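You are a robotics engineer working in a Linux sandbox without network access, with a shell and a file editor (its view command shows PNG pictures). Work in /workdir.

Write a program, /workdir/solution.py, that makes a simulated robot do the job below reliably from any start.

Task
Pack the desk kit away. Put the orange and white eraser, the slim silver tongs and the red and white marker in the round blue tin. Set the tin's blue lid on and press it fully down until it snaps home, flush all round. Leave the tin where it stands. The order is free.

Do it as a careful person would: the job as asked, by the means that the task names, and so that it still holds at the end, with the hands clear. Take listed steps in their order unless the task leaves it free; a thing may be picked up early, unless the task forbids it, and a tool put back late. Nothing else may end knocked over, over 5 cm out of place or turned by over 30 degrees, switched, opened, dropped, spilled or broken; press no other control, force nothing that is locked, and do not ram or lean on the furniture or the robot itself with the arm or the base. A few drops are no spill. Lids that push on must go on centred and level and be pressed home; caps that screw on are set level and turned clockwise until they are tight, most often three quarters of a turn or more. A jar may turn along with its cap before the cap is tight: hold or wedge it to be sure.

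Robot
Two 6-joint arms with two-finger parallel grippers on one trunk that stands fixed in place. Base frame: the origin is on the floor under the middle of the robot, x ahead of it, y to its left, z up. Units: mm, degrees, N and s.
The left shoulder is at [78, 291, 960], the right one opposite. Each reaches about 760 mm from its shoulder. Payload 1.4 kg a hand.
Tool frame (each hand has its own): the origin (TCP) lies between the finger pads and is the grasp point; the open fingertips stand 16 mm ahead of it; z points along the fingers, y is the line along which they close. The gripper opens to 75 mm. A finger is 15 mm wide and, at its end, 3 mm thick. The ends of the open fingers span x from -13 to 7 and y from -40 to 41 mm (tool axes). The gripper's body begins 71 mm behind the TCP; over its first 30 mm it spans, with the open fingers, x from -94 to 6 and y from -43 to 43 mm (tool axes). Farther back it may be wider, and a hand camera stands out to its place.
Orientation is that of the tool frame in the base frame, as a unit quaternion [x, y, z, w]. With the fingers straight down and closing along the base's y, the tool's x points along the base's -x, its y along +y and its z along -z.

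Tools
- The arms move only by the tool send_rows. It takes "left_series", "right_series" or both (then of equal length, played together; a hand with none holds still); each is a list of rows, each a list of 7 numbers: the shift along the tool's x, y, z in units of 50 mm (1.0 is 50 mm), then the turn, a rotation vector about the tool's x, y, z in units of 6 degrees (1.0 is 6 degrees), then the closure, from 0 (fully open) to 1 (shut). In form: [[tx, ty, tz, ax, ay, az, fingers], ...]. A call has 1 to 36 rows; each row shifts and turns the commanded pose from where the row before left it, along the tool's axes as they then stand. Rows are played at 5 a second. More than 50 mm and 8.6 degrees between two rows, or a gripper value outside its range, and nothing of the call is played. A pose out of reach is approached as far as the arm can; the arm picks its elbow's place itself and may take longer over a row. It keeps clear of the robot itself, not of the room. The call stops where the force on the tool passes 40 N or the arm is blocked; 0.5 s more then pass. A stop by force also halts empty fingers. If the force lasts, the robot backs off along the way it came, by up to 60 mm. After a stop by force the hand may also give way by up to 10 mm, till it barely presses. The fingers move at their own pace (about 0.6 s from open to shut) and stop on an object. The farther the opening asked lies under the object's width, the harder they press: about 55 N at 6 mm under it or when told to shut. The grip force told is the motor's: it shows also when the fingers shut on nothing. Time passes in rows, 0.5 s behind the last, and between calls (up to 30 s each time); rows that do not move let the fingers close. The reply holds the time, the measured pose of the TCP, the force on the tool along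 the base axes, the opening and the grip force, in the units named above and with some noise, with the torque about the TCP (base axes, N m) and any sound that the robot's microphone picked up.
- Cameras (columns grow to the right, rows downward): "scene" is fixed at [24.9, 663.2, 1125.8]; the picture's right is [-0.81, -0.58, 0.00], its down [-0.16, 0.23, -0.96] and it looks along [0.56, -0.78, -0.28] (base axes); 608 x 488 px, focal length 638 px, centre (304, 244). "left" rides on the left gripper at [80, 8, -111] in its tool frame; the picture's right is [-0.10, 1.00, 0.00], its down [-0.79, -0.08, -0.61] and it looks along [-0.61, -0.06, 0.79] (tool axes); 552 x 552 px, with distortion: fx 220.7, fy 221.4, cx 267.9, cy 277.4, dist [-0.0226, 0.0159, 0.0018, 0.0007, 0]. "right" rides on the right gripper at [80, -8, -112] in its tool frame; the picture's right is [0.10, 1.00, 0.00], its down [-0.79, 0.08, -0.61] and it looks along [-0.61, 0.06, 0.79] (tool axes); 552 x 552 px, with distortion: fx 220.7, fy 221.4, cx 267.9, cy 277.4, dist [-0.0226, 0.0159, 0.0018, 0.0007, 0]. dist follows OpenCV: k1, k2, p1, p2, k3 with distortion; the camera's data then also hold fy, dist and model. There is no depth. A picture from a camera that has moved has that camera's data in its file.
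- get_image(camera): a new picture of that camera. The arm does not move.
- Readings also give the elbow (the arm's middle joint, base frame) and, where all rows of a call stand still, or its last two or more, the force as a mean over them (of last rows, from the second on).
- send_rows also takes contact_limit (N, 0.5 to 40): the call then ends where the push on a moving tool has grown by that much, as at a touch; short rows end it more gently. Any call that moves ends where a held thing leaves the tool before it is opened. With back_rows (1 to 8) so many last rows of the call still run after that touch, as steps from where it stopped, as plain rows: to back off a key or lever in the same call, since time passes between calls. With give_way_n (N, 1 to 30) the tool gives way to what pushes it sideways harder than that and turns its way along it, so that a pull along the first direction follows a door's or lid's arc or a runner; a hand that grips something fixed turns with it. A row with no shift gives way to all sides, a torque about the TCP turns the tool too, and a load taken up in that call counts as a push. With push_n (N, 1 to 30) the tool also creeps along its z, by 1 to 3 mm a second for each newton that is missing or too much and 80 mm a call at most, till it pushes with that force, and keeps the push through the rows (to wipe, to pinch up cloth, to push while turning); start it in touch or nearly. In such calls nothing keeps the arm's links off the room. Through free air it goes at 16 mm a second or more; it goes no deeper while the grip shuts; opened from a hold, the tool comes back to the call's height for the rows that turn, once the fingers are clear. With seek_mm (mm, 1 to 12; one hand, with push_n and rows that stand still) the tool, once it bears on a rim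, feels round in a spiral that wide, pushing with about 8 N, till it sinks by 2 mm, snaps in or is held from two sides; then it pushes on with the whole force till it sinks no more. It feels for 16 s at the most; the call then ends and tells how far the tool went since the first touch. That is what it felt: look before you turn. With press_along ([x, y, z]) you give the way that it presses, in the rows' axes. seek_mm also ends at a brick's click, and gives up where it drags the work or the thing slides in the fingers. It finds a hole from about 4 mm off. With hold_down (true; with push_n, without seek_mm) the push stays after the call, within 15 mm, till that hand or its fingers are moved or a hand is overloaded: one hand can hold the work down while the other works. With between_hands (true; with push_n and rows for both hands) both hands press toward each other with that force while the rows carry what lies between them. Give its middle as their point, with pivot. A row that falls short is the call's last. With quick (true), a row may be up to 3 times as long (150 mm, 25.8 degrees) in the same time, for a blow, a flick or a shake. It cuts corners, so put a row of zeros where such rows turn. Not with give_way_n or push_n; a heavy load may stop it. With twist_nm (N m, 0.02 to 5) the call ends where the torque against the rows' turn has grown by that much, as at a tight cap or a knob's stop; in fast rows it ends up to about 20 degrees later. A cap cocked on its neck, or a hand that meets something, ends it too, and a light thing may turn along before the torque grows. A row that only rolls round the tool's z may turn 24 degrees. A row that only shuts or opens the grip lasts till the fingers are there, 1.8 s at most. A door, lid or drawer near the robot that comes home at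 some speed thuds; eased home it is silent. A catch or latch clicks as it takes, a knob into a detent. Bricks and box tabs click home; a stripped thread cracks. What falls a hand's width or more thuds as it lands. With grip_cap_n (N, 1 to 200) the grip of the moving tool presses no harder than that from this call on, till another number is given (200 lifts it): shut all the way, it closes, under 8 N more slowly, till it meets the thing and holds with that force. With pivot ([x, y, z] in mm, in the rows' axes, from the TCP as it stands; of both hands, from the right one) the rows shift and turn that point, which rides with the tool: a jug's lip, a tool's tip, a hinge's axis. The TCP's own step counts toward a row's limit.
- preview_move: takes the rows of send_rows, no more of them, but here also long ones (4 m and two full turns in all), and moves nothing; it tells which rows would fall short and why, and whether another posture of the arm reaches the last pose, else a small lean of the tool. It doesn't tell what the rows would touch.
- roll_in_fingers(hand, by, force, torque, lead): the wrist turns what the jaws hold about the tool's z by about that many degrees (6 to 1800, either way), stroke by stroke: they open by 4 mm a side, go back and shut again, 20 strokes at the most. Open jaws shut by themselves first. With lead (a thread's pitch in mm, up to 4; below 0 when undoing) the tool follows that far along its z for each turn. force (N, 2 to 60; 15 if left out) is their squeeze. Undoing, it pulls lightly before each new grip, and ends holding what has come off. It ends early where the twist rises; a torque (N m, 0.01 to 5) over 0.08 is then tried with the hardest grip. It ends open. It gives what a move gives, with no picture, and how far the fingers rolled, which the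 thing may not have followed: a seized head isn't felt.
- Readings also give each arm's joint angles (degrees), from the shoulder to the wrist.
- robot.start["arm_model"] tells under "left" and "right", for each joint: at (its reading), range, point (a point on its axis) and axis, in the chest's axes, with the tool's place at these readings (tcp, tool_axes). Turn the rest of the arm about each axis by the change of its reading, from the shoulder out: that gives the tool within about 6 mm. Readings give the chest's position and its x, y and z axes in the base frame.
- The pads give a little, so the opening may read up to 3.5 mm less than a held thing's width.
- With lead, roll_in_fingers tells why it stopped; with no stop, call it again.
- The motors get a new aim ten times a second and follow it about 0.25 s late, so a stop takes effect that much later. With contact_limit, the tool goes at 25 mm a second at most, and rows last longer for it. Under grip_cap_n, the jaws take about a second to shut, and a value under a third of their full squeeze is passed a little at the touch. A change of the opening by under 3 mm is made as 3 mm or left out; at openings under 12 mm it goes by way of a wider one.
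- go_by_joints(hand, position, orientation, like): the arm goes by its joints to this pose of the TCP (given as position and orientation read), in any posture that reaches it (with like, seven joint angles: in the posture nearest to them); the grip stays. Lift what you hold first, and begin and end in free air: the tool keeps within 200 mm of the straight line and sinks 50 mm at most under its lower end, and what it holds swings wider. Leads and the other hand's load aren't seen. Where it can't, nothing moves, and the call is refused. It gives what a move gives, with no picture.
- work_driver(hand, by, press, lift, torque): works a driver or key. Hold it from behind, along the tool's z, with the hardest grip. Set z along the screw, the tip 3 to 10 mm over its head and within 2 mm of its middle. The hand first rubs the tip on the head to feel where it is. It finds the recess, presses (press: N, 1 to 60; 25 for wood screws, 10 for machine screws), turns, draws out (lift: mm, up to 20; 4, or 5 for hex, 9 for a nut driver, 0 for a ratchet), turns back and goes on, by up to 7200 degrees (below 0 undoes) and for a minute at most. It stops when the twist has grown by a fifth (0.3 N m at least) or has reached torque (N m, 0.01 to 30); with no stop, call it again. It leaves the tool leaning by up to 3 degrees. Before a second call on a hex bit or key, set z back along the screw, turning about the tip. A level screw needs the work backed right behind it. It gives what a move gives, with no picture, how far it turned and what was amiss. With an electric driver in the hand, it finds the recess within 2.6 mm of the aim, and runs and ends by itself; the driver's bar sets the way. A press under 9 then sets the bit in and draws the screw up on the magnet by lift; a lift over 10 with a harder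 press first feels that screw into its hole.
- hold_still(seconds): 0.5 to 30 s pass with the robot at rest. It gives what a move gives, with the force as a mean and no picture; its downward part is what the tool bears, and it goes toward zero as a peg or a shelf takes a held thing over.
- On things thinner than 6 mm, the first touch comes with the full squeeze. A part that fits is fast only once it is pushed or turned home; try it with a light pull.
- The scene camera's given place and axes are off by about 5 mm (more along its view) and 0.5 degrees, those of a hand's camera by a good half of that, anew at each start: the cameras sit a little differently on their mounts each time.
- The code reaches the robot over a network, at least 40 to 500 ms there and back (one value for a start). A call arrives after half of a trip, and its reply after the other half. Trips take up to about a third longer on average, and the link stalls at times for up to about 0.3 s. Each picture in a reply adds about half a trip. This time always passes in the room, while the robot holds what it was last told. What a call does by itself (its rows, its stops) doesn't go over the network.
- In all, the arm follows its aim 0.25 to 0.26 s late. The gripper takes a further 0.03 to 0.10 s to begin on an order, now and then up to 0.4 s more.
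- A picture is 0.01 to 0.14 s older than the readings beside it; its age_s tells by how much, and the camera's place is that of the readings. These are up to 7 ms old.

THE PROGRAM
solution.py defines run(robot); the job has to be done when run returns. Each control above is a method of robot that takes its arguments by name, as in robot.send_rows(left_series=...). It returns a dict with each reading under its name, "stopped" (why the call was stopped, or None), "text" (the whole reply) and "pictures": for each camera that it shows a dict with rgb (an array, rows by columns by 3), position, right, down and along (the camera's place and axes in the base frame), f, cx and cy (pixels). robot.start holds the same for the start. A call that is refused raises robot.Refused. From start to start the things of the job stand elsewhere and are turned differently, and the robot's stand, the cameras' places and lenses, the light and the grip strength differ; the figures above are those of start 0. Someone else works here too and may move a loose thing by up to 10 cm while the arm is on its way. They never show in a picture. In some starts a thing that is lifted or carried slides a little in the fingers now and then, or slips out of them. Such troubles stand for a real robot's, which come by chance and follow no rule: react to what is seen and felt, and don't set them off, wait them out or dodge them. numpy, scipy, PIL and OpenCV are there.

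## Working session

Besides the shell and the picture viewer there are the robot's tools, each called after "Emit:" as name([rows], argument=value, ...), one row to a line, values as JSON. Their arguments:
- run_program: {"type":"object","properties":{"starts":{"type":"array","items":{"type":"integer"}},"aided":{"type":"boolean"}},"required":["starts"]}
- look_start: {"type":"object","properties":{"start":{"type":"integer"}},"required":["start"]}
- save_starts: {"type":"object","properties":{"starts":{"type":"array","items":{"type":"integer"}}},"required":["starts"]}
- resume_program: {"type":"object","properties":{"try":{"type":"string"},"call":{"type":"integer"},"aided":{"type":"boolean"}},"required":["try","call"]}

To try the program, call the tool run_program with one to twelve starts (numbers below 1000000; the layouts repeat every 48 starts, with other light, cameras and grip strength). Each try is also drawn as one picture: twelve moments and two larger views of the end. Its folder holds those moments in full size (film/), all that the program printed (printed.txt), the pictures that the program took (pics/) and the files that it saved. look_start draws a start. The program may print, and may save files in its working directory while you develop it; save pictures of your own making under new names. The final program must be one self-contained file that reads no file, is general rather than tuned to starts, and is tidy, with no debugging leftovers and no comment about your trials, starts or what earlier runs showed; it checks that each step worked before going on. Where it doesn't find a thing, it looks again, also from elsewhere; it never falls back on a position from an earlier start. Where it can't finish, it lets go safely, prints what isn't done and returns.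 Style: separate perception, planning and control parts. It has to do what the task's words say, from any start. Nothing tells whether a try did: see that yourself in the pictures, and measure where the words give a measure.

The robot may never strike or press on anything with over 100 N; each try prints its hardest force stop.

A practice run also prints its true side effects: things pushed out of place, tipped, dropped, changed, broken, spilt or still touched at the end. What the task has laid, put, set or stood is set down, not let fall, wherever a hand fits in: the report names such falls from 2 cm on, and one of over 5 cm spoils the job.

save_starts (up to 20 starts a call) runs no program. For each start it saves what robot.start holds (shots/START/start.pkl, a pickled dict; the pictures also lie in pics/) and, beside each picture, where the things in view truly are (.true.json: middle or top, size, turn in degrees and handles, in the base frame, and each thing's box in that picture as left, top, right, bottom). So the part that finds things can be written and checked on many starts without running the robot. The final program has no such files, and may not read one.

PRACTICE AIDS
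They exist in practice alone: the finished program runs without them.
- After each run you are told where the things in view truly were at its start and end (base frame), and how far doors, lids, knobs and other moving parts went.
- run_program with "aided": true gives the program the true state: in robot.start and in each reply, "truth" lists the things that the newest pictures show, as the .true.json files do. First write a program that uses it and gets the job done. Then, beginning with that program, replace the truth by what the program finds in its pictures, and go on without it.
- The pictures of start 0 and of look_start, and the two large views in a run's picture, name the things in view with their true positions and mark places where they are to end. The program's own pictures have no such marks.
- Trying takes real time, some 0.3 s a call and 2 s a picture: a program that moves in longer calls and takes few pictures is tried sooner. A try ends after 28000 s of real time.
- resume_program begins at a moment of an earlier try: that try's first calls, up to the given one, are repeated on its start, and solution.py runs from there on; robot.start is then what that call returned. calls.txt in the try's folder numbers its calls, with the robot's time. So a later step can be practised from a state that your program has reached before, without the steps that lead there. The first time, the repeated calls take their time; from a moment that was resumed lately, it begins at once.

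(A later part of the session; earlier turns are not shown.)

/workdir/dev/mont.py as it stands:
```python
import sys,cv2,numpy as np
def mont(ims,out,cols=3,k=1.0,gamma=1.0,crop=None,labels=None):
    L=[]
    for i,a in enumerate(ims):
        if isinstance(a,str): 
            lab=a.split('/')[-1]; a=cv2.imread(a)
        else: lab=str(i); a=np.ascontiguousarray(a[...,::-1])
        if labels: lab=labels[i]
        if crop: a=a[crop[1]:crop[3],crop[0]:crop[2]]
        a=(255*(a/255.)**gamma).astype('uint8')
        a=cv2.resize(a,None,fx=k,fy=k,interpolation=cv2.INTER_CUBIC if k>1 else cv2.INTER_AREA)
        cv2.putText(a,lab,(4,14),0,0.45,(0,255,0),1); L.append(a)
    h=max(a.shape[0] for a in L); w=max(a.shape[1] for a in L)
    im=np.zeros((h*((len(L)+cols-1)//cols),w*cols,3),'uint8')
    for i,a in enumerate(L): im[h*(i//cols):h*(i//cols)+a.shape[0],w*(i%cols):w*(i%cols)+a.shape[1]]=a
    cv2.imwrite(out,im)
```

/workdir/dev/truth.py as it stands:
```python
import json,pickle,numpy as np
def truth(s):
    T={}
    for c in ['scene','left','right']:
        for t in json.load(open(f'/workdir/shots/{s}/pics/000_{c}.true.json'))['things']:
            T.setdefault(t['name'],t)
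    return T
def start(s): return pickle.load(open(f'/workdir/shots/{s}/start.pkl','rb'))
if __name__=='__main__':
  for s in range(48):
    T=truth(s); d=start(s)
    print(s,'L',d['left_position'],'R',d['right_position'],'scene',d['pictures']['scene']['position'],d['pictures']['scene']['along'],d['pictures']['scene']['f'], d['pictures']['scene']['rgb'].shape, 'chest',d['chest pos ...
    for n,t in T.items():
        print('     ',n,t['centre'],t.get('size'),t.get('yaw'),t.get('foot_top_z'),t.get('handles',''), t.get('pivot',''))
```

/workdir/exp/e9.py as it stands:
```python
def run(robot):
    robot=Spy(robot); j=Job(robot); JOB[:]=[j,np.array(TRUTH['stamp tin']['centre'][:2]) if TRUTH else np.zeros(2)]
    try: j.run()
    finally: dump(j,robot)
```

Emit:
run_program(starts=[1,2], aided=true)

```text
start 1: the program ran to its end; ended at 296 s after 193 calls; force stops 0; side effects: none; picture: runs/017_start1/film.png
truly, at the start (base frame, mm): eraser middle [436.0, -134.0, 731.0], turned -95.0 degrees; stamp tin middle [570.0, -87.0, 767.0], turned 180.0 degrees; stamp tongs middle [433.0, 49.0, 726.0], turned -16.0 degrees; marker pen middle [628.0, 227.0, 734.0], turned -8.0 degrees; lid middle [520.0, -327.0, 742.0], turned 180.0 degrees; stamp tongs leg middle [430.0, 39.0, 731.0], turned to -0.0 degrees (shut 0.0, open 4.0); hole punch lever middle [590.0, -77.0, 787.0], turned to -0.0 degrees (shut 0.0, open 16.0); hole punch middle [590.0, -87.0, 748.0], turned 180.0 degrees
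truly, at the end (base frame, mm): eraser middle [588.0, -137.0, 770.0], turned 179.0 degrees; stamp tin middle [570.0, -87.0, 767.0], turned 180.0 degrees; stamp tongs middle [564.0, -124.0, 768.0], turned 91.0 degrees; marker pen middle [568.0, -144.0, 750.0], turned -2.0 degrees; lid middle [570.0, -87.0, 813.0], turned -153.0 degrees; stamp tongs leg middle [574.0, -124.0, 773.0], turned to 0.1 degrees (shut 0.0, open 4.0)
truly, parts that move: stamp tongs leg turns from 0 (shut) to 4 (open) degrees: -0 at the start, -0 to 0.2 on the way, 0.1 at the end; hole punch lever turns from 0 (shut) to 16 (open) degrees: -0 at the start, -0 to -0 on the way, -0 at the end
10.7]
[185] lower -4 [-10.4  -3.8  -8.3]
[185]    truth set eraser true-model(out,left,up) [ 1.  -0.5  2. ] tilt 6 model tilt 7.33 z [785.0, 798.0]
[201]    inside marker pen [ -3.5 -56.9 -59. ] yaw -2.0 tilt 119 [737.0, 764.0] (seen)
[201]    inside eraser [ 13.7 -49.4 -40. ] yaw 180.0 tilt 65 [757.0, 782.0] (seen)
[201] plan left 0.79 Grasp(crosswise=False, lean=array([42.9]), along=array([8.7]), roll=array([-1.2]), skew=array([-0.1]), side=array([0.9]), margin=array([13.]))
[214] hover 0.77 (array([-1.6, -3.7,  0. ]), np.float64(0.5969032049171261))
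[220] down [-2.1  3.   1. ]
[222] shut 7.0 [-4.6  3.8  1. ]
[224]    truth held tongs true-model(out,left,up) [-1.5  4.1  0.9] tilt 1 model tilt 2.07 z [773.0, 776.0]
[224] release 0.37 8.03 [ -6.4 -36.9 -32.5]
[230]    truth over tongs true-model(out,left,up) [-3.3 -2.5  0. ] tilt 12 model tilt 11.51 z [830.0, 848.0]
[234] lower 8 [ 1.9 -0.8 -5.5]
[236] lower -4 [-0.7  1.  -4.1]
[236]    truth set tongs true-model(out,left,up) [-2.2 -3.1  0.6] tilt 13 model tilt 12.28 z [770.0, 790.0]
[251]    inside marker pen [ -3.5 -56.9 -60. ] yaw -2.0 tilt 120 [737.0, 764.0] (seen)
[251]    inside eraser [ 16.7 -50.5 -40. ] yaw 179.0 tilt 70 [758.0, 782.0] (seen)
[251]    inside stamp tongs [ -7.  -36.8 -42. ] yaw 91.0 tilt 0 [767.0, 770.0] (seen)
[251] lid plan right 0.06 25.6
[262] hover lid 0.63 [ 0.1 -1.5  0. ]
[268] shut 19.7 [-2.1 -0.1 -1.1]
[269]    truth held lid true-model(out,left,up) [-2.4  0.6 -0.7] tilt 1 model tilt 0.62 z [758.0, 795.0] rel tin [ -51. -241.] tin moved [0. 0.]
[274]    truth over lid true-model(out,left,up) [-0.7 -1.  -1.5] tilt 1 model tilt 0.74 z [829.0, 866.0] rel tin [-8. -4.] tin moved [0. 0.]
[277]    truth near lid true-model(out,left,up) [-0.5 -1.7 -1.9] tilt 3 model tilt 3.35 z [813.0, 860.0] rel tin [-8. -5.] tin moved [0. 0.]
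[278] way (-7, -4, 4) [-2.  -2.  -1.7]
[279] way (-3, -5, 4) [-1.7 -1.4 -1.3]
[280] way (4, -5, 4) [ 1.7 -0.1  1.3]
[281] way (4, -8, 2) [1.5 0.7 1. ]
[282] way (3, -12, 0) [ 1.3 -0.6 -1.4]
   !! 283.2 None ['heard: snap']
[283] way (2, -18, 0) [ 0.6 -0.8 -5.7]
[283]    truth on lid true-model(out,left,up) [-1.  -1.1 -1.5] tilt 0 model tilt 0.37 z [795.0, 830.0] rel tin [0. 0.] tin moved [0. 0.]
[285] press 5 [-0.6 -1.2 -1. ] [4.8, 1.9, 5.6]
[285]    truth pressed lid true-model(out,left,up) [-0.2 -1.2 -0.9] tilt 0 model tilt 0.57 z [796.0, 830.0] rel tin [0. 0.] tin moved [0. 0.]
[296]    closed [570.0, -87.0, 813.0] 0 [796.0, 830.0] [570.0, -87.0, 767.0]

start 2: the program ran to its end; ended at 405 s after 249 calls; force stops 0; side effects: none; picture: runs/017_start2/film.png
truly, at the start (base frame, mm): eraser middle [428.0, -22.0, 731.0], turned 123.0 degrees; stamp tin middle [570.0, 25.0, 767.0], turned 180.0 degrees; stamp tongs middle [474.0, 175.0, 726.0], turned 69.0 degrees; marker pen middle [652.0, 208.0, 734.0], turned 8.0 degrees; lid middle [520.0, -215.0, 742.0], turned 180.0 degrees; stamp tongs leg middle [484.0, 171.0, 731.0], turned to -0.0 degrees (shut 0.0, open 4.0); hole punch lever middle [590.0, 35.0, 787.0], turned to -0.0 degrees (shut 0.0, open 16.0); hole punch middle [590.0, 25.0, 748.0], turned 180.0 degrees
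truly, at the end (base frame, mm): eraser middle [428.0, -22.0, 731.0], turned 123.0 degrees; stamp tin middle [570.0, 25.0, 767.0], turned 180.0 degrees; stamp tongs middle [570.0, -14.0, 768.0], turned 89.0 degrees; marker pen middle [570.0, -31.0, 753.0], turned 0.0 degrees; lid middle [570.0, 25.0, 813.0], turned -158.0 degrees
truly, parts that move: stamp tongs leg turns from 0 (shut) to 4 (open) degrees: -0 at the start, -0 to -0 on the way, -0 at the end; hole punch lever turns from 0 (shut) to 16 (open) degrees: -0 at the start, -0 to -0 on the way, -0 at the end
5,   0. ]), np.float64(-193.8224051311295))
eraser: it no longer lies where it did
[286] locate eraser 0.87 [446.9 -18.3 730.6]
[286] plan right 0.57 Grasp(crosswise=False, lean=array([29.2]), along=array([0.1]), roll=array([4.4]), skew=array([2.3]), side=array([0.1]), margin=array([11.2]))
[299] hover 0.26 (array([-40.7, -56.7,   0. ]), np.float64(-196.8169834862183))
eraser: it no longer lies where it did
[304] plan left 0.55 Grasp(crosswise=False, lean=array([33.4]), along=array([-9.2]), roll=array([0.1]), skew=array([-0.7]), side=array([0.6]), margin=array([12.4]))
[316] hover 0.77 (array([ 0.2, -2.1,  0. ]), np.float64(-0.7471624408300102))
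[322] down [ 1.1 -0.9  1.8]
[324] shut 6.9 [-2.3 -1.3  1.9]
[326]    truth held tongs true-model(out,left,up) [-1.3 -0.7  1.2] tilt 0 model tilt 0.71 z [776.0, 779.0]
[326] release 0.23 8.19 [ -8.9 -36.5 -32.2]
[331]    truth over tongs true-model(out,left,up) [-0.1 -0.1  1.4] tilt 10 model tilt 9.9 z [829.0, 840.0]
[337] lower 8 [ -1.1   1.2 -12.6]
[338] lower -4 [-6.4  3.2 -8.7]
[338]    truth set tongs true-model(out,left,up) [0.7 0.5 1.7] tilt 11 model tilt 10.7 z [782.0, 790.0]
[355]    inside marker pen [ -1.5 -57.  -57. ] yaw 0.0 tilt 102 [740.0, 767.0] (seen)
[355]    inside stamp tongs [ -1. -39. -42.] yaw 89.0 tilt 0 [767.0, 770.0] (seen)
[355] lid plan right 0.25 40.06
[365] hover lid 0.5 [ 0.  -0.8  0. ]
[374] shut 19.9 [-2.6  0.5 -3.3]
[376]    truth held lid true-model(out,left,up) [-0.6  1.7 -0.1] tilt 1 model tilt 1.08 z [758.0, 797.0] rel tin [ -54. -242.] tin moved [0. 0.]
[380]    truth over lid true-model(out,left,up) [-0.5 -1.6 -0.9] tilt 1 model tilt 1.06 z [830.0, 869.0] rel tin [-8. -9.] tin moved [0. 0.]
[384]    truth near lid true-model(out,left,up) [-1.4 -1.4 -0.8] tilt 3 model tilt 3.59 z [815.0, 863.0] rel tin [-7. -5.] tin moved [0. 0.]
[386] way (-7, -4, 4) [ 1.5  0.4 -3. ]
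[387] way (-3, -5, 4) [ 0.6  0.3 -2.6]
[388] way (4, -5, 4) [2.4 1.7 1.7]
[389] way (4, -8, 2) [2.  0.8 1.3]
[390] way (3, -12, 0) [ 1.7  0.8 -0.3]
   !! 390.7 None ['heard: snap']
[391] way (2, -18, 0) [ 0.5  0.5 -3.9]
[391]    truth on lid true-model(out,left,up) [-0.7  0.  -0.3] tilt 0 model tilt 0.21 z [796.0, 830.0] rel tin [0. 0.] tin moved [0. 0.]
[393] press 5 [ 0.2 -0.8  0.6] [6.9, 3.5, 5.5]
[393]    truth pressed lid true-model(out,left,up) [ 0.1 -1.   0.3] tilt 0 model tilt 0.22 z [796.0, 830.0] rel tin [0. 0.] tin moved [0. 0.]
[405]    closed [570.0, 25.0, 813.0] 0 [796.0, 830.0] [570.0, 25.0, 767.0]
```

```bash
cd /workdir && ls && wc -l src/*.py exp/log.py exp/e9.py dev/lib.py && cat build.sh
```

```text
__pycache__
build.sh
dev
exp
pics
runs
shots
solution.py
src
start0
  261 src/a_geometry.py
  216 src/b_tin.py
  258 src/c_things.py
   88 src/d_paths.py
  247 src/e_plans.py
  132 src/f_hand.py
  306 src/g_job.py
   49 exp/log.py
    4 exp/e9.py
   40 dev/lib.py
 1601 total
#!/bin/bash
# build.sh [exp files...] -> solution.py
cd /workdir; cat src/*.py "$@" > solution.py; python3 -m py_compile solution.py && wc -l solution.py
```

```bash
cd /workdir && cat src/a_geometry.py src/b_tin.py
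```

```text
"""Packs the eraser, the tongs and the marker into the blue tin and presses its lid home.

Units are mm, degrees, N and s. Poses are 4 x 4 matrices in the base frame.
The file has five parts: geometry, perception, planning, control and the job itself.
"""
import copy
from dataclasses import dataclass, replace
from functools import lru_cache

import cv2
import numpy as np
from scipy.ndimage import map_coordinates
from scipy.optimize import least_squares, minimize
from scipy.spatial.transform import Rotation

# ======================================================================================
# Geometry: frames, cameras and the arm
# ======================================================================================

UP = np.array([0., 0., 1.])
TIN_RADIUS, TIN_HEIGHT = 98., 85.
RIM_RADIUS = 97.8                       # of the bright line along the tin's top edge
LID_RADIUS = 101.
CAMERA_IN_TOOL = np.array([80., 0., -111.])


def norm(v):
    return np.linalg.norm(v, axis=-1)


def unit(v):
    return np.asarray(v, float) / norm(v)[..., None]


def dot(a, b):
    return np.sum(a * b, axis=-1)


def heading(degrees):
    """The level unit vector at this angle from the base's x."""
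    a = np.radians(degrees)
    return np.stack([np.cos(a), np.sin(a), np.zeros_like(a)], -1)


def bearing(v):
    return np.degrees(np.arctan2(v[..., 1], v[..., 0]))


def turn(rotation_vector):
    return Rotation.from_rotvec(np.radians(rotation_vector)).as_matrix()


def frame(axes=np.eye(3), origin=(0., 0., 0.)):
    axes, origin = np.asarray(axes, float), np.asarray(origin, float)
    pose = np.zeros(np.broadcast_shapes(axes.shape[:-2], origin.shape[:-1]) + (4, 4))
    pose[..., :3, :3], pose[..., :3, 3], pose[..., 3, 3] = axes, origin, 1
    return pose


def inverse(pose):
    axes = np.swapaxes(pose[..., :3, :3], -1, -2)
    return frame(axes, -(axes @ pose[..., :3, 3:])[..., 0])


def carry(pose, points):
    """Points given in a frame (or in each of many), as seen from outside it."""
    return points @ np.swapaxes(pose[..., :3, :3], -1, -2) + pose[..., None, :3, 3]


def shifted(pose, by):
    return frame(pose[..., :3, :3], pose[..., :3, 3] + by)


def difference(a, b):
    """The shift and the turn that lead from pose a to pose b, in a's axes."""
    step = inverse(a) @ b
    return step[:3, 3], np.degrees(Rotation.from_matrix(step[:3, :3]).as_rotvec())


def line(a, b, step=8.):
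    """Poses along the straight way from a to b, without a."""
    shift, rotation = difference(a, b)
    count = int(max(norm(shift) / step, norm(rotation) / 4)) + 1
    t = np.arange(1, count + 1)[:, None] / count
    return a @ frame(turn(t * rotation), t * shift)


def hand_axes(azimuth, tilt, spin=0.):
    """Tool axes with the fingers leaning from straight down toward `azimuth` by `tilt`."""
    azimuth, tilt, spin = np.broadcast_arrays(azimuth, tilt, spin)
    lean = turn(heading(azimuth - 90.) * tilt[..., None])
    return lean @ turn(UP * (azimuth + spin)[..., None]) @ np.diag([-1., 1., -1.])


def circle(centre, radius, count):
    return centre + radius * heading(np.arange(count) * 360. / count)


class Camera:
    """A picture together with the lens and the pose that it was taken from."""

    def __init__(self, picture):
        self.rgb = np.asarray(picture['rgb'])
        axes = np.array([picture['right'], picture['down'], picture['along']]).T
        self.pose = frame(Rotation.from_matrix(axes).as_matrix(), picture['position'])
        self.focal = np.array([picture['f'], picture.get('fy', picture['f'])], float)
        self.middle = np.array([picture['cx'], picture['cy']], float) - .5
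        self.dist = np.array(picture.get('dist', np.zeros(5)), float)
        self.levels = None

    @property
    def place(self):
        return self.pose[:3, 3]

    def at(self, pose):
        other = copy.copy(self)
        other.pose = pose
        return other

    def nudged(self, change):
        """The same picture from a pose shifted by change[:3] and turned by change[3:]."""
        return self.at(frame(turn(change[3:]) @ self.pose[:3, :3], self.place + change[:3]))

    def project(self, points):
        local = (points - self.place) @ self.pose[:3, :3]
        depth = np.maximum(local[..., 2], 1e-3)
        x, y = local[..., 0] / depth, local[..., 1] / depth
        r2 = x * x + y * y
        k1, k2, p1, p2, k3 = self.dist
        k = 1 + r2 * (k1 + r2 * (k2 + r2 * k3))
        bent = np.stack([x * k + 2 * p1 * x * y + p2 * (r2 + 2 * x * x),
                         y * k + 2 * p2 * x * y + p1 * (r2 + 2 * y * y)], -1)
        return np.where(r2[..., None] < 4, bent * self.focal + self.middle, -1e3)

    def rays(self, pixels):
        flat = ((np.asarray(pixels, float) - self.middle) / self.focal).reshape(-1, 1, 2)
        flat = cv2.undistortPoints(flat, np.eye(3), self.dist).reshape(-1, 2)
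        return unit(np.c_[flat, np.ones(len(flat))] @ self.pose[:3, :3].T)

    def on_level(self, pixels, height):
        rays = self.rays(pixels)
        return self.place + rays * ((height - self.place[2]) / rays[:, 2])[:, None]

    def inside(self, pixels, border=1):
        size = np.array(self.rgb.shape[1::-1])
        return np.all((pixels >= border) & (pixels <= size - 1 - border), axis=-1)

    def pick(self, image, points, outside=0.):
        """The image's values at the pixels nearest to where these points show."""
        pixels = self.project(points)
        seen = self.inside(pixels, 0)
        at = np.rint(pixels * seen[..., None]).astype(int)
        return np.where(seen, image[at[..., 1], at[..., 0]], outside)

    def sample(self, pixels):
        """The log colour levels at these pixels; NaN where the picture shows nothing of the room."""
        at = np.moveaxis(pixels, -1, 0)[::-1]
        return np.stack([map_coordinates(level, at, order=1, cval=np.nan) for level in self.levels], -1)


class Arm:
    """One arm's kinematics, and what lies between its readings and its true pose."""

    OFFSET, UPPER, FORE, WRIST, HAND, SIDE = 20., 264., 252.2, 74., 166.3, 44.
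    STRAIGHT = 13.8                     # the elbow's reading with the arm stretched
    PLAY = np.array([.08, .05, 0., 0., 0., 0.])     # how far each link trails its motor
    # The usual size of each error and its spread: the six joint zeros, shift and lean of the
    # shoulder, shift and turn of the camera on its mount, and its lens's distortion.
    USUAL = np.r_[0, 0, -.4, .6, 0, 0, 0, 0, 0, .45, -.2, -1.2, 0, -.3, 0, .2, 0, -.004]
    SPREAD = np.r_[.5, .3, .5, 2.5, 2.5, 3, 14, 9, 4, .25, .2, .7, .5, .5, .2, .2, .2, .0025]

    def __init__(self, start, side):
        model = start['arm_model'][side]
        self.sign = 1. if side == 'left' else -1.
        self.limits = np.array(model['range'], float)[[0, 1, 3, 4, 5, 6]]
        self.base = np.array(start['chest position']) + [60., 300. * self.sign, 0.]
        self.errors = self.USUAL
        self.mount_shift = np.zeros(3)

    def links(self, q):
        """Shoulder, elbow, both wrist joints and the tool's pose at these joint angles."""
        q = np.asarray(q, float)
        out, left = heading(-self.sign * q[..., 0]), heading(90 - self.sign * q[..., 0])

        def lean(degrees):
            a = np.radians(degrees)[..., None]
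            return np.sin(a) * out + np.cos(a) * UP

        pitch = q[..., 1] + q[..., 2] + q[..., 3]
        shoulder = self.base + self.OFFSET * out
        elbow = shoulder + self.UPPER * lean(q[..., 1])
        wrist = elbow + self.FORE * lean(q[..., 1] + q[..., 2] - self.STRAIGHT)
        knuckle = wrist + self.WRIST * lean(pitch)
        swing = np.radians(self.sign * (q[..., 4] - 90))[..., None]
        roll = np.radians(-self.sign * q[..., 5])[..., None]
        z = np.cos(swing) * lean(pitch) + np.sin(swing) * left
        x = np.cos(roll) * lean(pitch + 90) + np.sin(roll) * np.cross(z, lean(pitch + 90))
        tool = frame(np.stack([x, np.cross(z, x), z], -1), knuckle + self.HAND * z + self.SIDE * x)
        return shoulder, elbow, wrist, knuckle, tool

    def tool(self, q):
        return self.links(q)[-1]

    def joints(self, pose):
        """Joint angles for a tool pose; the arm is stretched where that is out of reach."""
        x, y, z, tcp = np.moveaxis(pose[..., :3, :], -1, 0)
        knuckle = tcp - self.HAND * z - self.SIDE * x - self.base
        azimuth = bearing(knuckle)
        out, left = heading(azimuth), heading(azimuth + 90)
        dip = np.arctan2(-z[..., 2], dot(z, out))
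        far = dot(knuckle, out) - self.OFFSET - self.WRIST * np.cos(dip)
        high = knuckle[..., 2] + self.WRIST * np.sin(dip)
        a, b = self.UPPER, self.FORE
        bend = np.arccos(np.clip((far ** 2 + high ** 2 - a * a - b * b) / (2 * a * b), -1, 1))
        q2 = np.degrees(np.arctan2(far, high) - np.arctan2(b * np.sin(bend), a + b * np.cos(bend)))
        q3 = np.degrees(bend) + self.STRAIGHT
        normal = -np.sin(dip)[..., None] * out - np.cos(dip)[..., None] * UP
        swing = np.degrees(np.arcsin(np.clip(dot(z, left), -1, 1)))
        roll = np.degrees(np.arctan2(dot(normal, y), dot(normal, x)))
        return np.stack([-self.sign * azimuth, q2, q3, np.degrees(dip) + 90 - q2 - q3,
                         90 + self.sign * swing, self.sign * roll], -1)

    def _slip(self, q, play, errors):
        """How far each link truly stands from its motor's reading."""
        shoulder, elbow, wrist, _, tool = self.links(q)
        hand = carry(tool, np.array([[-40., 0., -90.]]))[..., 0, :]
        out = heading(-self.sign * q[..., 0])
        slip = errors[:6] - self.PLAY * play + np.zeros_like(q)
        slip[..., 1] += .00031 * dot(out, 1.2 * elbow + wrist + .8 * hand - 3 * shoulder)     # sag
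        slip[..., 3] += .0038 * dot(out, hand - wrist)
        return slip

    def _stand(self, errors):
        lean = turn([self.sign * errors[9], errors[10], 0.])
        return frame(lean, self.base + errors[6:9] - lean @ self.base)

    def true_tool(self, q, play=0., errors=None):
        """Where the tool truly is when the motors read q; `play` is each joint's last direction."""
        errors = self.errors if errors is None else errors
        return self._stand(errors) @ self.tool(q + self._slip(q, play, errors))

    def true_camera(self, camera, q, play, mount, errors=None):
        errors = self.errors if errors is None else errors
        seat = frame(turn(errors[14:17]) @ mount[:3, :3], mount[:3, 3] + self.mount_shift + errors[11:14])
        camera = camera.at(self.true_tool(q, play, errors) @ seat)
        camera.dist = camera.dist + [errors[17], 0, 0, 0, 0]
        return camera

    def readings_for(self, pose, play=0.):
        """What the motors have to read for the tool to be truly at this pose."""
        q = self.joints(inverse(self._stand(self.errors)) @ pose)
        return q - self._slip(q, play, self.errors)

    def reaches(self, pose, bend=16.):
        """Whether the pose can be taken with the elbow still bent by so much."""
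        q = self.readings_for(pose)
        within = np.all((q > self.limits[:, 0] + 4) & (q < self.limits[:, 1] - 4), axis=-1)
        return within & (q[..., 2] > self.STRAIGHT + bend)

    def azimuth(self, point):
        return bearing(point - self.base)


# ======================================================================================
# Perception
# ======================================================================================

def develop(picture):
    """A Camera with the colour cast taken out. A hand's camera has the grey gripper to go by."""
    camera = Camera(picture)
    rgb = camera.rgb.astype(np.float32)
    sample = rgb[380:, 215:325] if 'dist' in picture else rgb
    sample = cv2.blur(sample, (5, 5))[::3, ::3].reshape(-1, 3)
    usable = (sample.max(1) < 245) & (sample.min(1) > 12)
    if usable.sum() > 50:
        tints = sample[usable] / sample[usable].mean(1, keepdims=True)
        coolness = tints[:, 2] - tints[:, 0]
        low, high = np.percentile(coolness, (55, 85))
        rgb = rgb / tints[(coolness >= low) & (coolness <= high)].mean(0)
    camera.rgb = rgb
    camera.levels = np.log(cv2.GaussianBlur(rgb, (0, 0), .8) + 12).transpose(2, 0, 1).copy()
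    return camera


def blank_hand(camera, mount, opening):
    """Blanks what a hand's picture shows of the hand itself, and its corners, where the lens is not true."""
    points = hand_points(opening)
    fingers = points[:, 2] > -70
    wrist = grid([-94., 6.], [-45., 45.], [-71., -125.])
    rows, columns = np.indices(camera.rgb.shape[:2])
    blank = (np.hypot(columns - camera.middle[0], rows - camera.middle[1]) > 1.4 * camera.focal[0]).astype(np.uint8)
    for part in (points[fingers & (points[:, 1] > 0)], points[fingers & (points[:, 1] < 0)], wrist):
        pixels = camera.at(mount).project(part)
        cv2.fillConvexPoly(blank, cv2.convexHull(pixels[pixels[:, 0] > -1e3].astype(np.int32)), 1)
    camera.levels[:, cv2.dilate(blank, np.ones((7, 7), np.uint8)) > 0] = np.nan


def blueness(rgb):
    """0 to 1: how clearly each pixel has the blue of the tin and its lid."""
    smooth = cv2.GaussianBlur(rgb, (0, 0), .7)
    red, blue = smooth[..., 0], smooth[..., 2]
    return np.clip(((blue - red) / (blue + red + 20) - .15) / .12, 0, 1)


def log_grey(rgb):
    return np.log(cv2.GaussianBlur(rgb.mean(2), (0, 0), .6) + 10)


def thin_lines(rgb):
    """0 to 1: nearness to a thin bright line."""
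    grey = log_grey(rgb)
    ridge = grey - cv2.morphologyEx(grey, cv2.MORPH_OPEN, np.ones((5, 5), np.uint8))
    return cv2.GaussianBlur(cv2.dilate(np.clip(ridge / .2, 0, 1), np.ones((3, 3), np.uint8)), (0, 0), 1.5)


def colour_edges(rgb):
    levels = np.log(cv2.GaussianBlur(rgb, (0, 0), .6) + 10)
    return np.sqrt((cv2.Sobel(levels, -1, 1, 0) ** 2 + cv2.Sobel(levels, -1, 0, 1) ** 2).mean(2))


def grid(*axes):
    return np.stack(np.meshgrid(*axes, indexing='ij'), -1).reshape(-1, len(axes))


def span(half, step):
    return step * np.arange(-round(half / step), round(half / step) + 1)


def search_tin(camera):
    """The middle of the open tin's rim, from one picture, and how well the picture bears it out."""
    blue, lines = blueness(camera.rgb), thin_lines(camera.rgb)

    def score(rims):
        toward = bearing(camera.place - rims)[:, None]
        wide = np.degrees(np.arccos(np.clip(TIN_RADIUS / norm((camera.place - rims)[:, :2]), 0, 1)))[:, None]
        front = heading(toward + wide * np.linspace(-.85, .85, 13))
        sides = heading(toward + wide * np.array([-1., 1.]))
        around = heading(toward + np.arange(0., 360., 15.))

        def mean(image, ways, radius, depths):
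            return np.mean([camera.pick(image, rims[:, None] + radius * ways - d * UP).mean(1) for d in depths], 0)

        wall = mean(blue, front, TIN_RADIUS, (7, 20, 40, 65, 78)) + .5 * mean(blue, sides, 92, (15, 40, 70))
        beside = mean(blue, sides, 106, (15, 40, 70)) + mean(blue, front, 103, (92,))
        mouth = mean(blue, around, 82, (0,)) + mean(blue, front, 95, (-4,))
        return (wall - .5 * beside - .6 * mouth + .4 * mean(lines, around, RIM_RADIUS, (0,))) / 1.9

    rims = grid(np.arange(200., 900., 14), np.arange(-600., 600., 14), np.arange(700., 925., 14))
    rims = rims[camera.pick(blue, rims - 45 * UP) + camera.pick(blue, rims - 70 * UP) > 0]
    if not len(rims):
        return None, 0.
    best = rims[np.argsort(-score(rims))[:6]]
    for step in (5., 2.):
        rims = (best[:, None] + grid(*[span(3 * step, step)] * 3)).reshape(-1, 3)
        scores = score(rims)
        best = rims[np.argsort(-scores)[:2]]
    return best[0], scores.max()


def ring_misfit(camera, pixels, centre, radius):
    """How many pixels these picture points lie off a level circle."""
    out = camera.on_level(pixels, centre[2]) - centre
    out = unit(out)
    nearest = camera.project(centre + radius * out)
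    along = unit(camera.project(centre + radius * out + np.cross(UP, out)) - nearest + 1e-9)
    gap = pixels - nearest
    return gap[:, 0] * along[:, 1] - gap[:, 1] * along[:, 0]


def crossing_profiles(camera, image, ring, half):
    """The image's profiles across a closed curve: the pixels, the values and which are in view."""
    curve = camera.project(ring)
    along = unit(np.roll(curve, -1, 0) - np.roll(curve, 1, 0) + 1e-9)
    pixels = curve[:, None] + along[:, None, ::-1] * [1, -1] * span(half, .5)[:, None]
    values = map_coordinates(image, [pixels[..., 1], pixels[..., 0]], order=1, mode='nearest')
    return pixels, values, camera.inside(pixels, 3)


def strongest_peaks(pixels, response, least, keep):
    """The places of each profile's highest peaks, to a fraction of a pixel."""
    before, here, after = response[:, :-2], response[:, 1:-1], response[:, 2:]
    height = np.where((here > before) & (here >= after) & (here > least), here, 0)
    rows = np.repeat(np.arange(len(height)), keep)
    columns = np.argsort(-height, axis=1)[:, :keep].ravel()
    found = height[rows, columns] > 0
    at = rows[found], columns[found]
    part = .5 * (before[at] - after[at]) / (before[at] - 2 * here[at] + after[at])
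    return pixels[:, 1:-1][at] + part[:, None] * (pixels[:, 2:][at] - pixels[:, 1:-1][at])


def aim_at_rim(camera, rim, doubt):
    """The turn (up to `doubt` degrees) and advance of the camera that bring the tin where it shows."""
    blue, lines = blueness(camera.rgb), thin_lines(camera.rgb)
    wall = np.vstack([circle(rim - depth * UP, TIN_RADIUS, 40) for depth in (8, 25, 50, 75)])
    wall = wall[dot((wall - rim)[:, :2], (camera.place - wall)[:, :2]) > 0]
    points = np.vstack([circle(rim, RIM_RADIUS, 90), circle(rim, 90., 40), wall]) - camera.place
    view = unit(rim - camera.place)
    side = unit(np.cross(view, [.01, 0., 1.]))
    turns = grid(span(doubt, .5), span(doubt, .5)) @ np.array([side, np.cross(view, side)])
    best = -np.inf, None
    for advance in span(2.5 * doubt, 7.):
        seen = (points - advance * view) @ turn(turns) + camera.place
        colour = camera.pick(blue, seen[:, 90:])
        scores = (camera.pick(lines, seen[:, :90]).mean(1) - .7 * colour[:, :40].mean(1)
                  + .7 * colour[:, 40:].sum(1) / max(len(wall), 40))
        if scores.max() > best[0]:
            best = scores.max(), np.r_[advance * view, turns[scores.argmax()]]
    return best[1]


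def trace_rim(camera, rim, doubt):
    """The pixels of the rim's bright line and the camera that fits them, or None if too few show."""
    grey, change = log_grey(camera.rgb), aim_at_rim(camera, rim, doubt)
    for half, slack in ((10, 2.), (7, 1.), (4, .5)):
        pixels, values, seen = crossing_profiles(camera.nudged(change), grey, circle(rim, RIM_RADIUS, 240), half + 2.5)
        ridge = np.minimum(values[:, 5:-5] - values[:, :-10], values[:, 5:-5] - values[:, 10:]) * seen[:, 5:-5]
        found = strongest_peaks(pixels[:, 5:-5], ridge, .05, 2)
        if len(found) < 60:
            return None
        change = least_squares(
            lambda c: np.r_[ring_misfit(camera.nudged(c), found, rim, RIM_RADIUS), c * [.03, .03, .03, .1, .1, 1]],
            change, loss='cauchy', f_scale=slack).x
    fitted = camera.nudged(change)
    found = found[np.abs(ring_misfit(fitted, found, rim, RIM_RADIUS)) < .8]
    sectors = np.unique(bearing(fitted.on_level(found, rim[2]) - rim) // 15) if len(found) else []
    return (found, fitted) if len(found) >= 110 and len(sectors) >= 16 else None


def mount_shift(views):
    """How far a hand's camera sits from its given place, by where the open fingers show."""
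    edges = np.sqrt(np.median([colour_edges(view.camera.rgb) for view in views], 0))
    strokes = [((5, 42.2, 12), (5, 45.3, -7), 12), ((5, 47.4, -13), (5, 60.8, -45), 18),
               ((5, 62.7, -53), (5, 62.7, -58), 4), ((-10, 37.6, 12), (-40, 39.8, -18), 12),
               ((5, 40.7, 18), (5, 40.7, 18), 3)]
    outline = np.vstack([np.linspace(*stroke) for stroke in strokes])
    outline = np.vstack([outline, outline * [1, -1, 1]])
    camera = views[0].camera.at(views[0].mount)
    shifts = grid(span(12, 1.), span(7, 1.), span(12, 1.))
    rough, fine = (cv2.GaussianBlur(edges, (0, 0), blur) for blur in (1.2, .6))
    first = shifts[camera.pick(rough, outline - shifts[:, None]).mean(1).argmax()]
    return minimize(lambda shift: -map_coordinates(fine, camera.project(outline - shift).T[::-1], order=1).mean(),
                    first, method='Nelder-Mead',
                    options=dict(initial_simplex=first + .7 * np.eye(4, 3), xatol=.02, fatol=1e-5)).x


@dataclass
class View:
    """A hand's picture with the state of the arm that took it."""
    camera: Camera
    arm: Arm
    q: np.ndarray
    play: np.ndarray
    mount: np.ndarray

    def placed(self, errors=None):
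        return self.arm.true_camera(self.camera, self.q, self.play, self.mount, errors)


def calibrate(arm, sightings, rim, doubt):
    """Fits the arm's errors, and the rim's place within `doubt`, to pairs of a view and its rim pixels.

    Returns that place and each pair's misfit.
    """
    def unpack(scaled):
        return rim + doubt * scaled[:3], RIM_RADIUS + .45 * scaled[3], arm.USUAL + arm.SPREAD * scaled[4:]

    def misfits(scaled):
        centre, radius, errors = unpack(scaled)
        return [ring_misfit(view.placed(errors), pixels[::3], centre, radius) for view, pixels in sightings]

    def residuals(scaled):
        return np.concatenate([scaled] + [m / np.sqrt(len(m)) / .12 for m in misfits(scaled)])

    first = np.r_[np.zeros(4), (arm.errors - arm.USUAL) / arm.SPREAD]
    scaled = least_squares(residuals, first, method='lm', xtol=1e-4, ftol=1e-4).x
    centre, _, arm.errors = unpack(scaled)
    return centre, np.array([np.sqrt(np.mean(m ** 2)) for m in misfits(scaled)])
```

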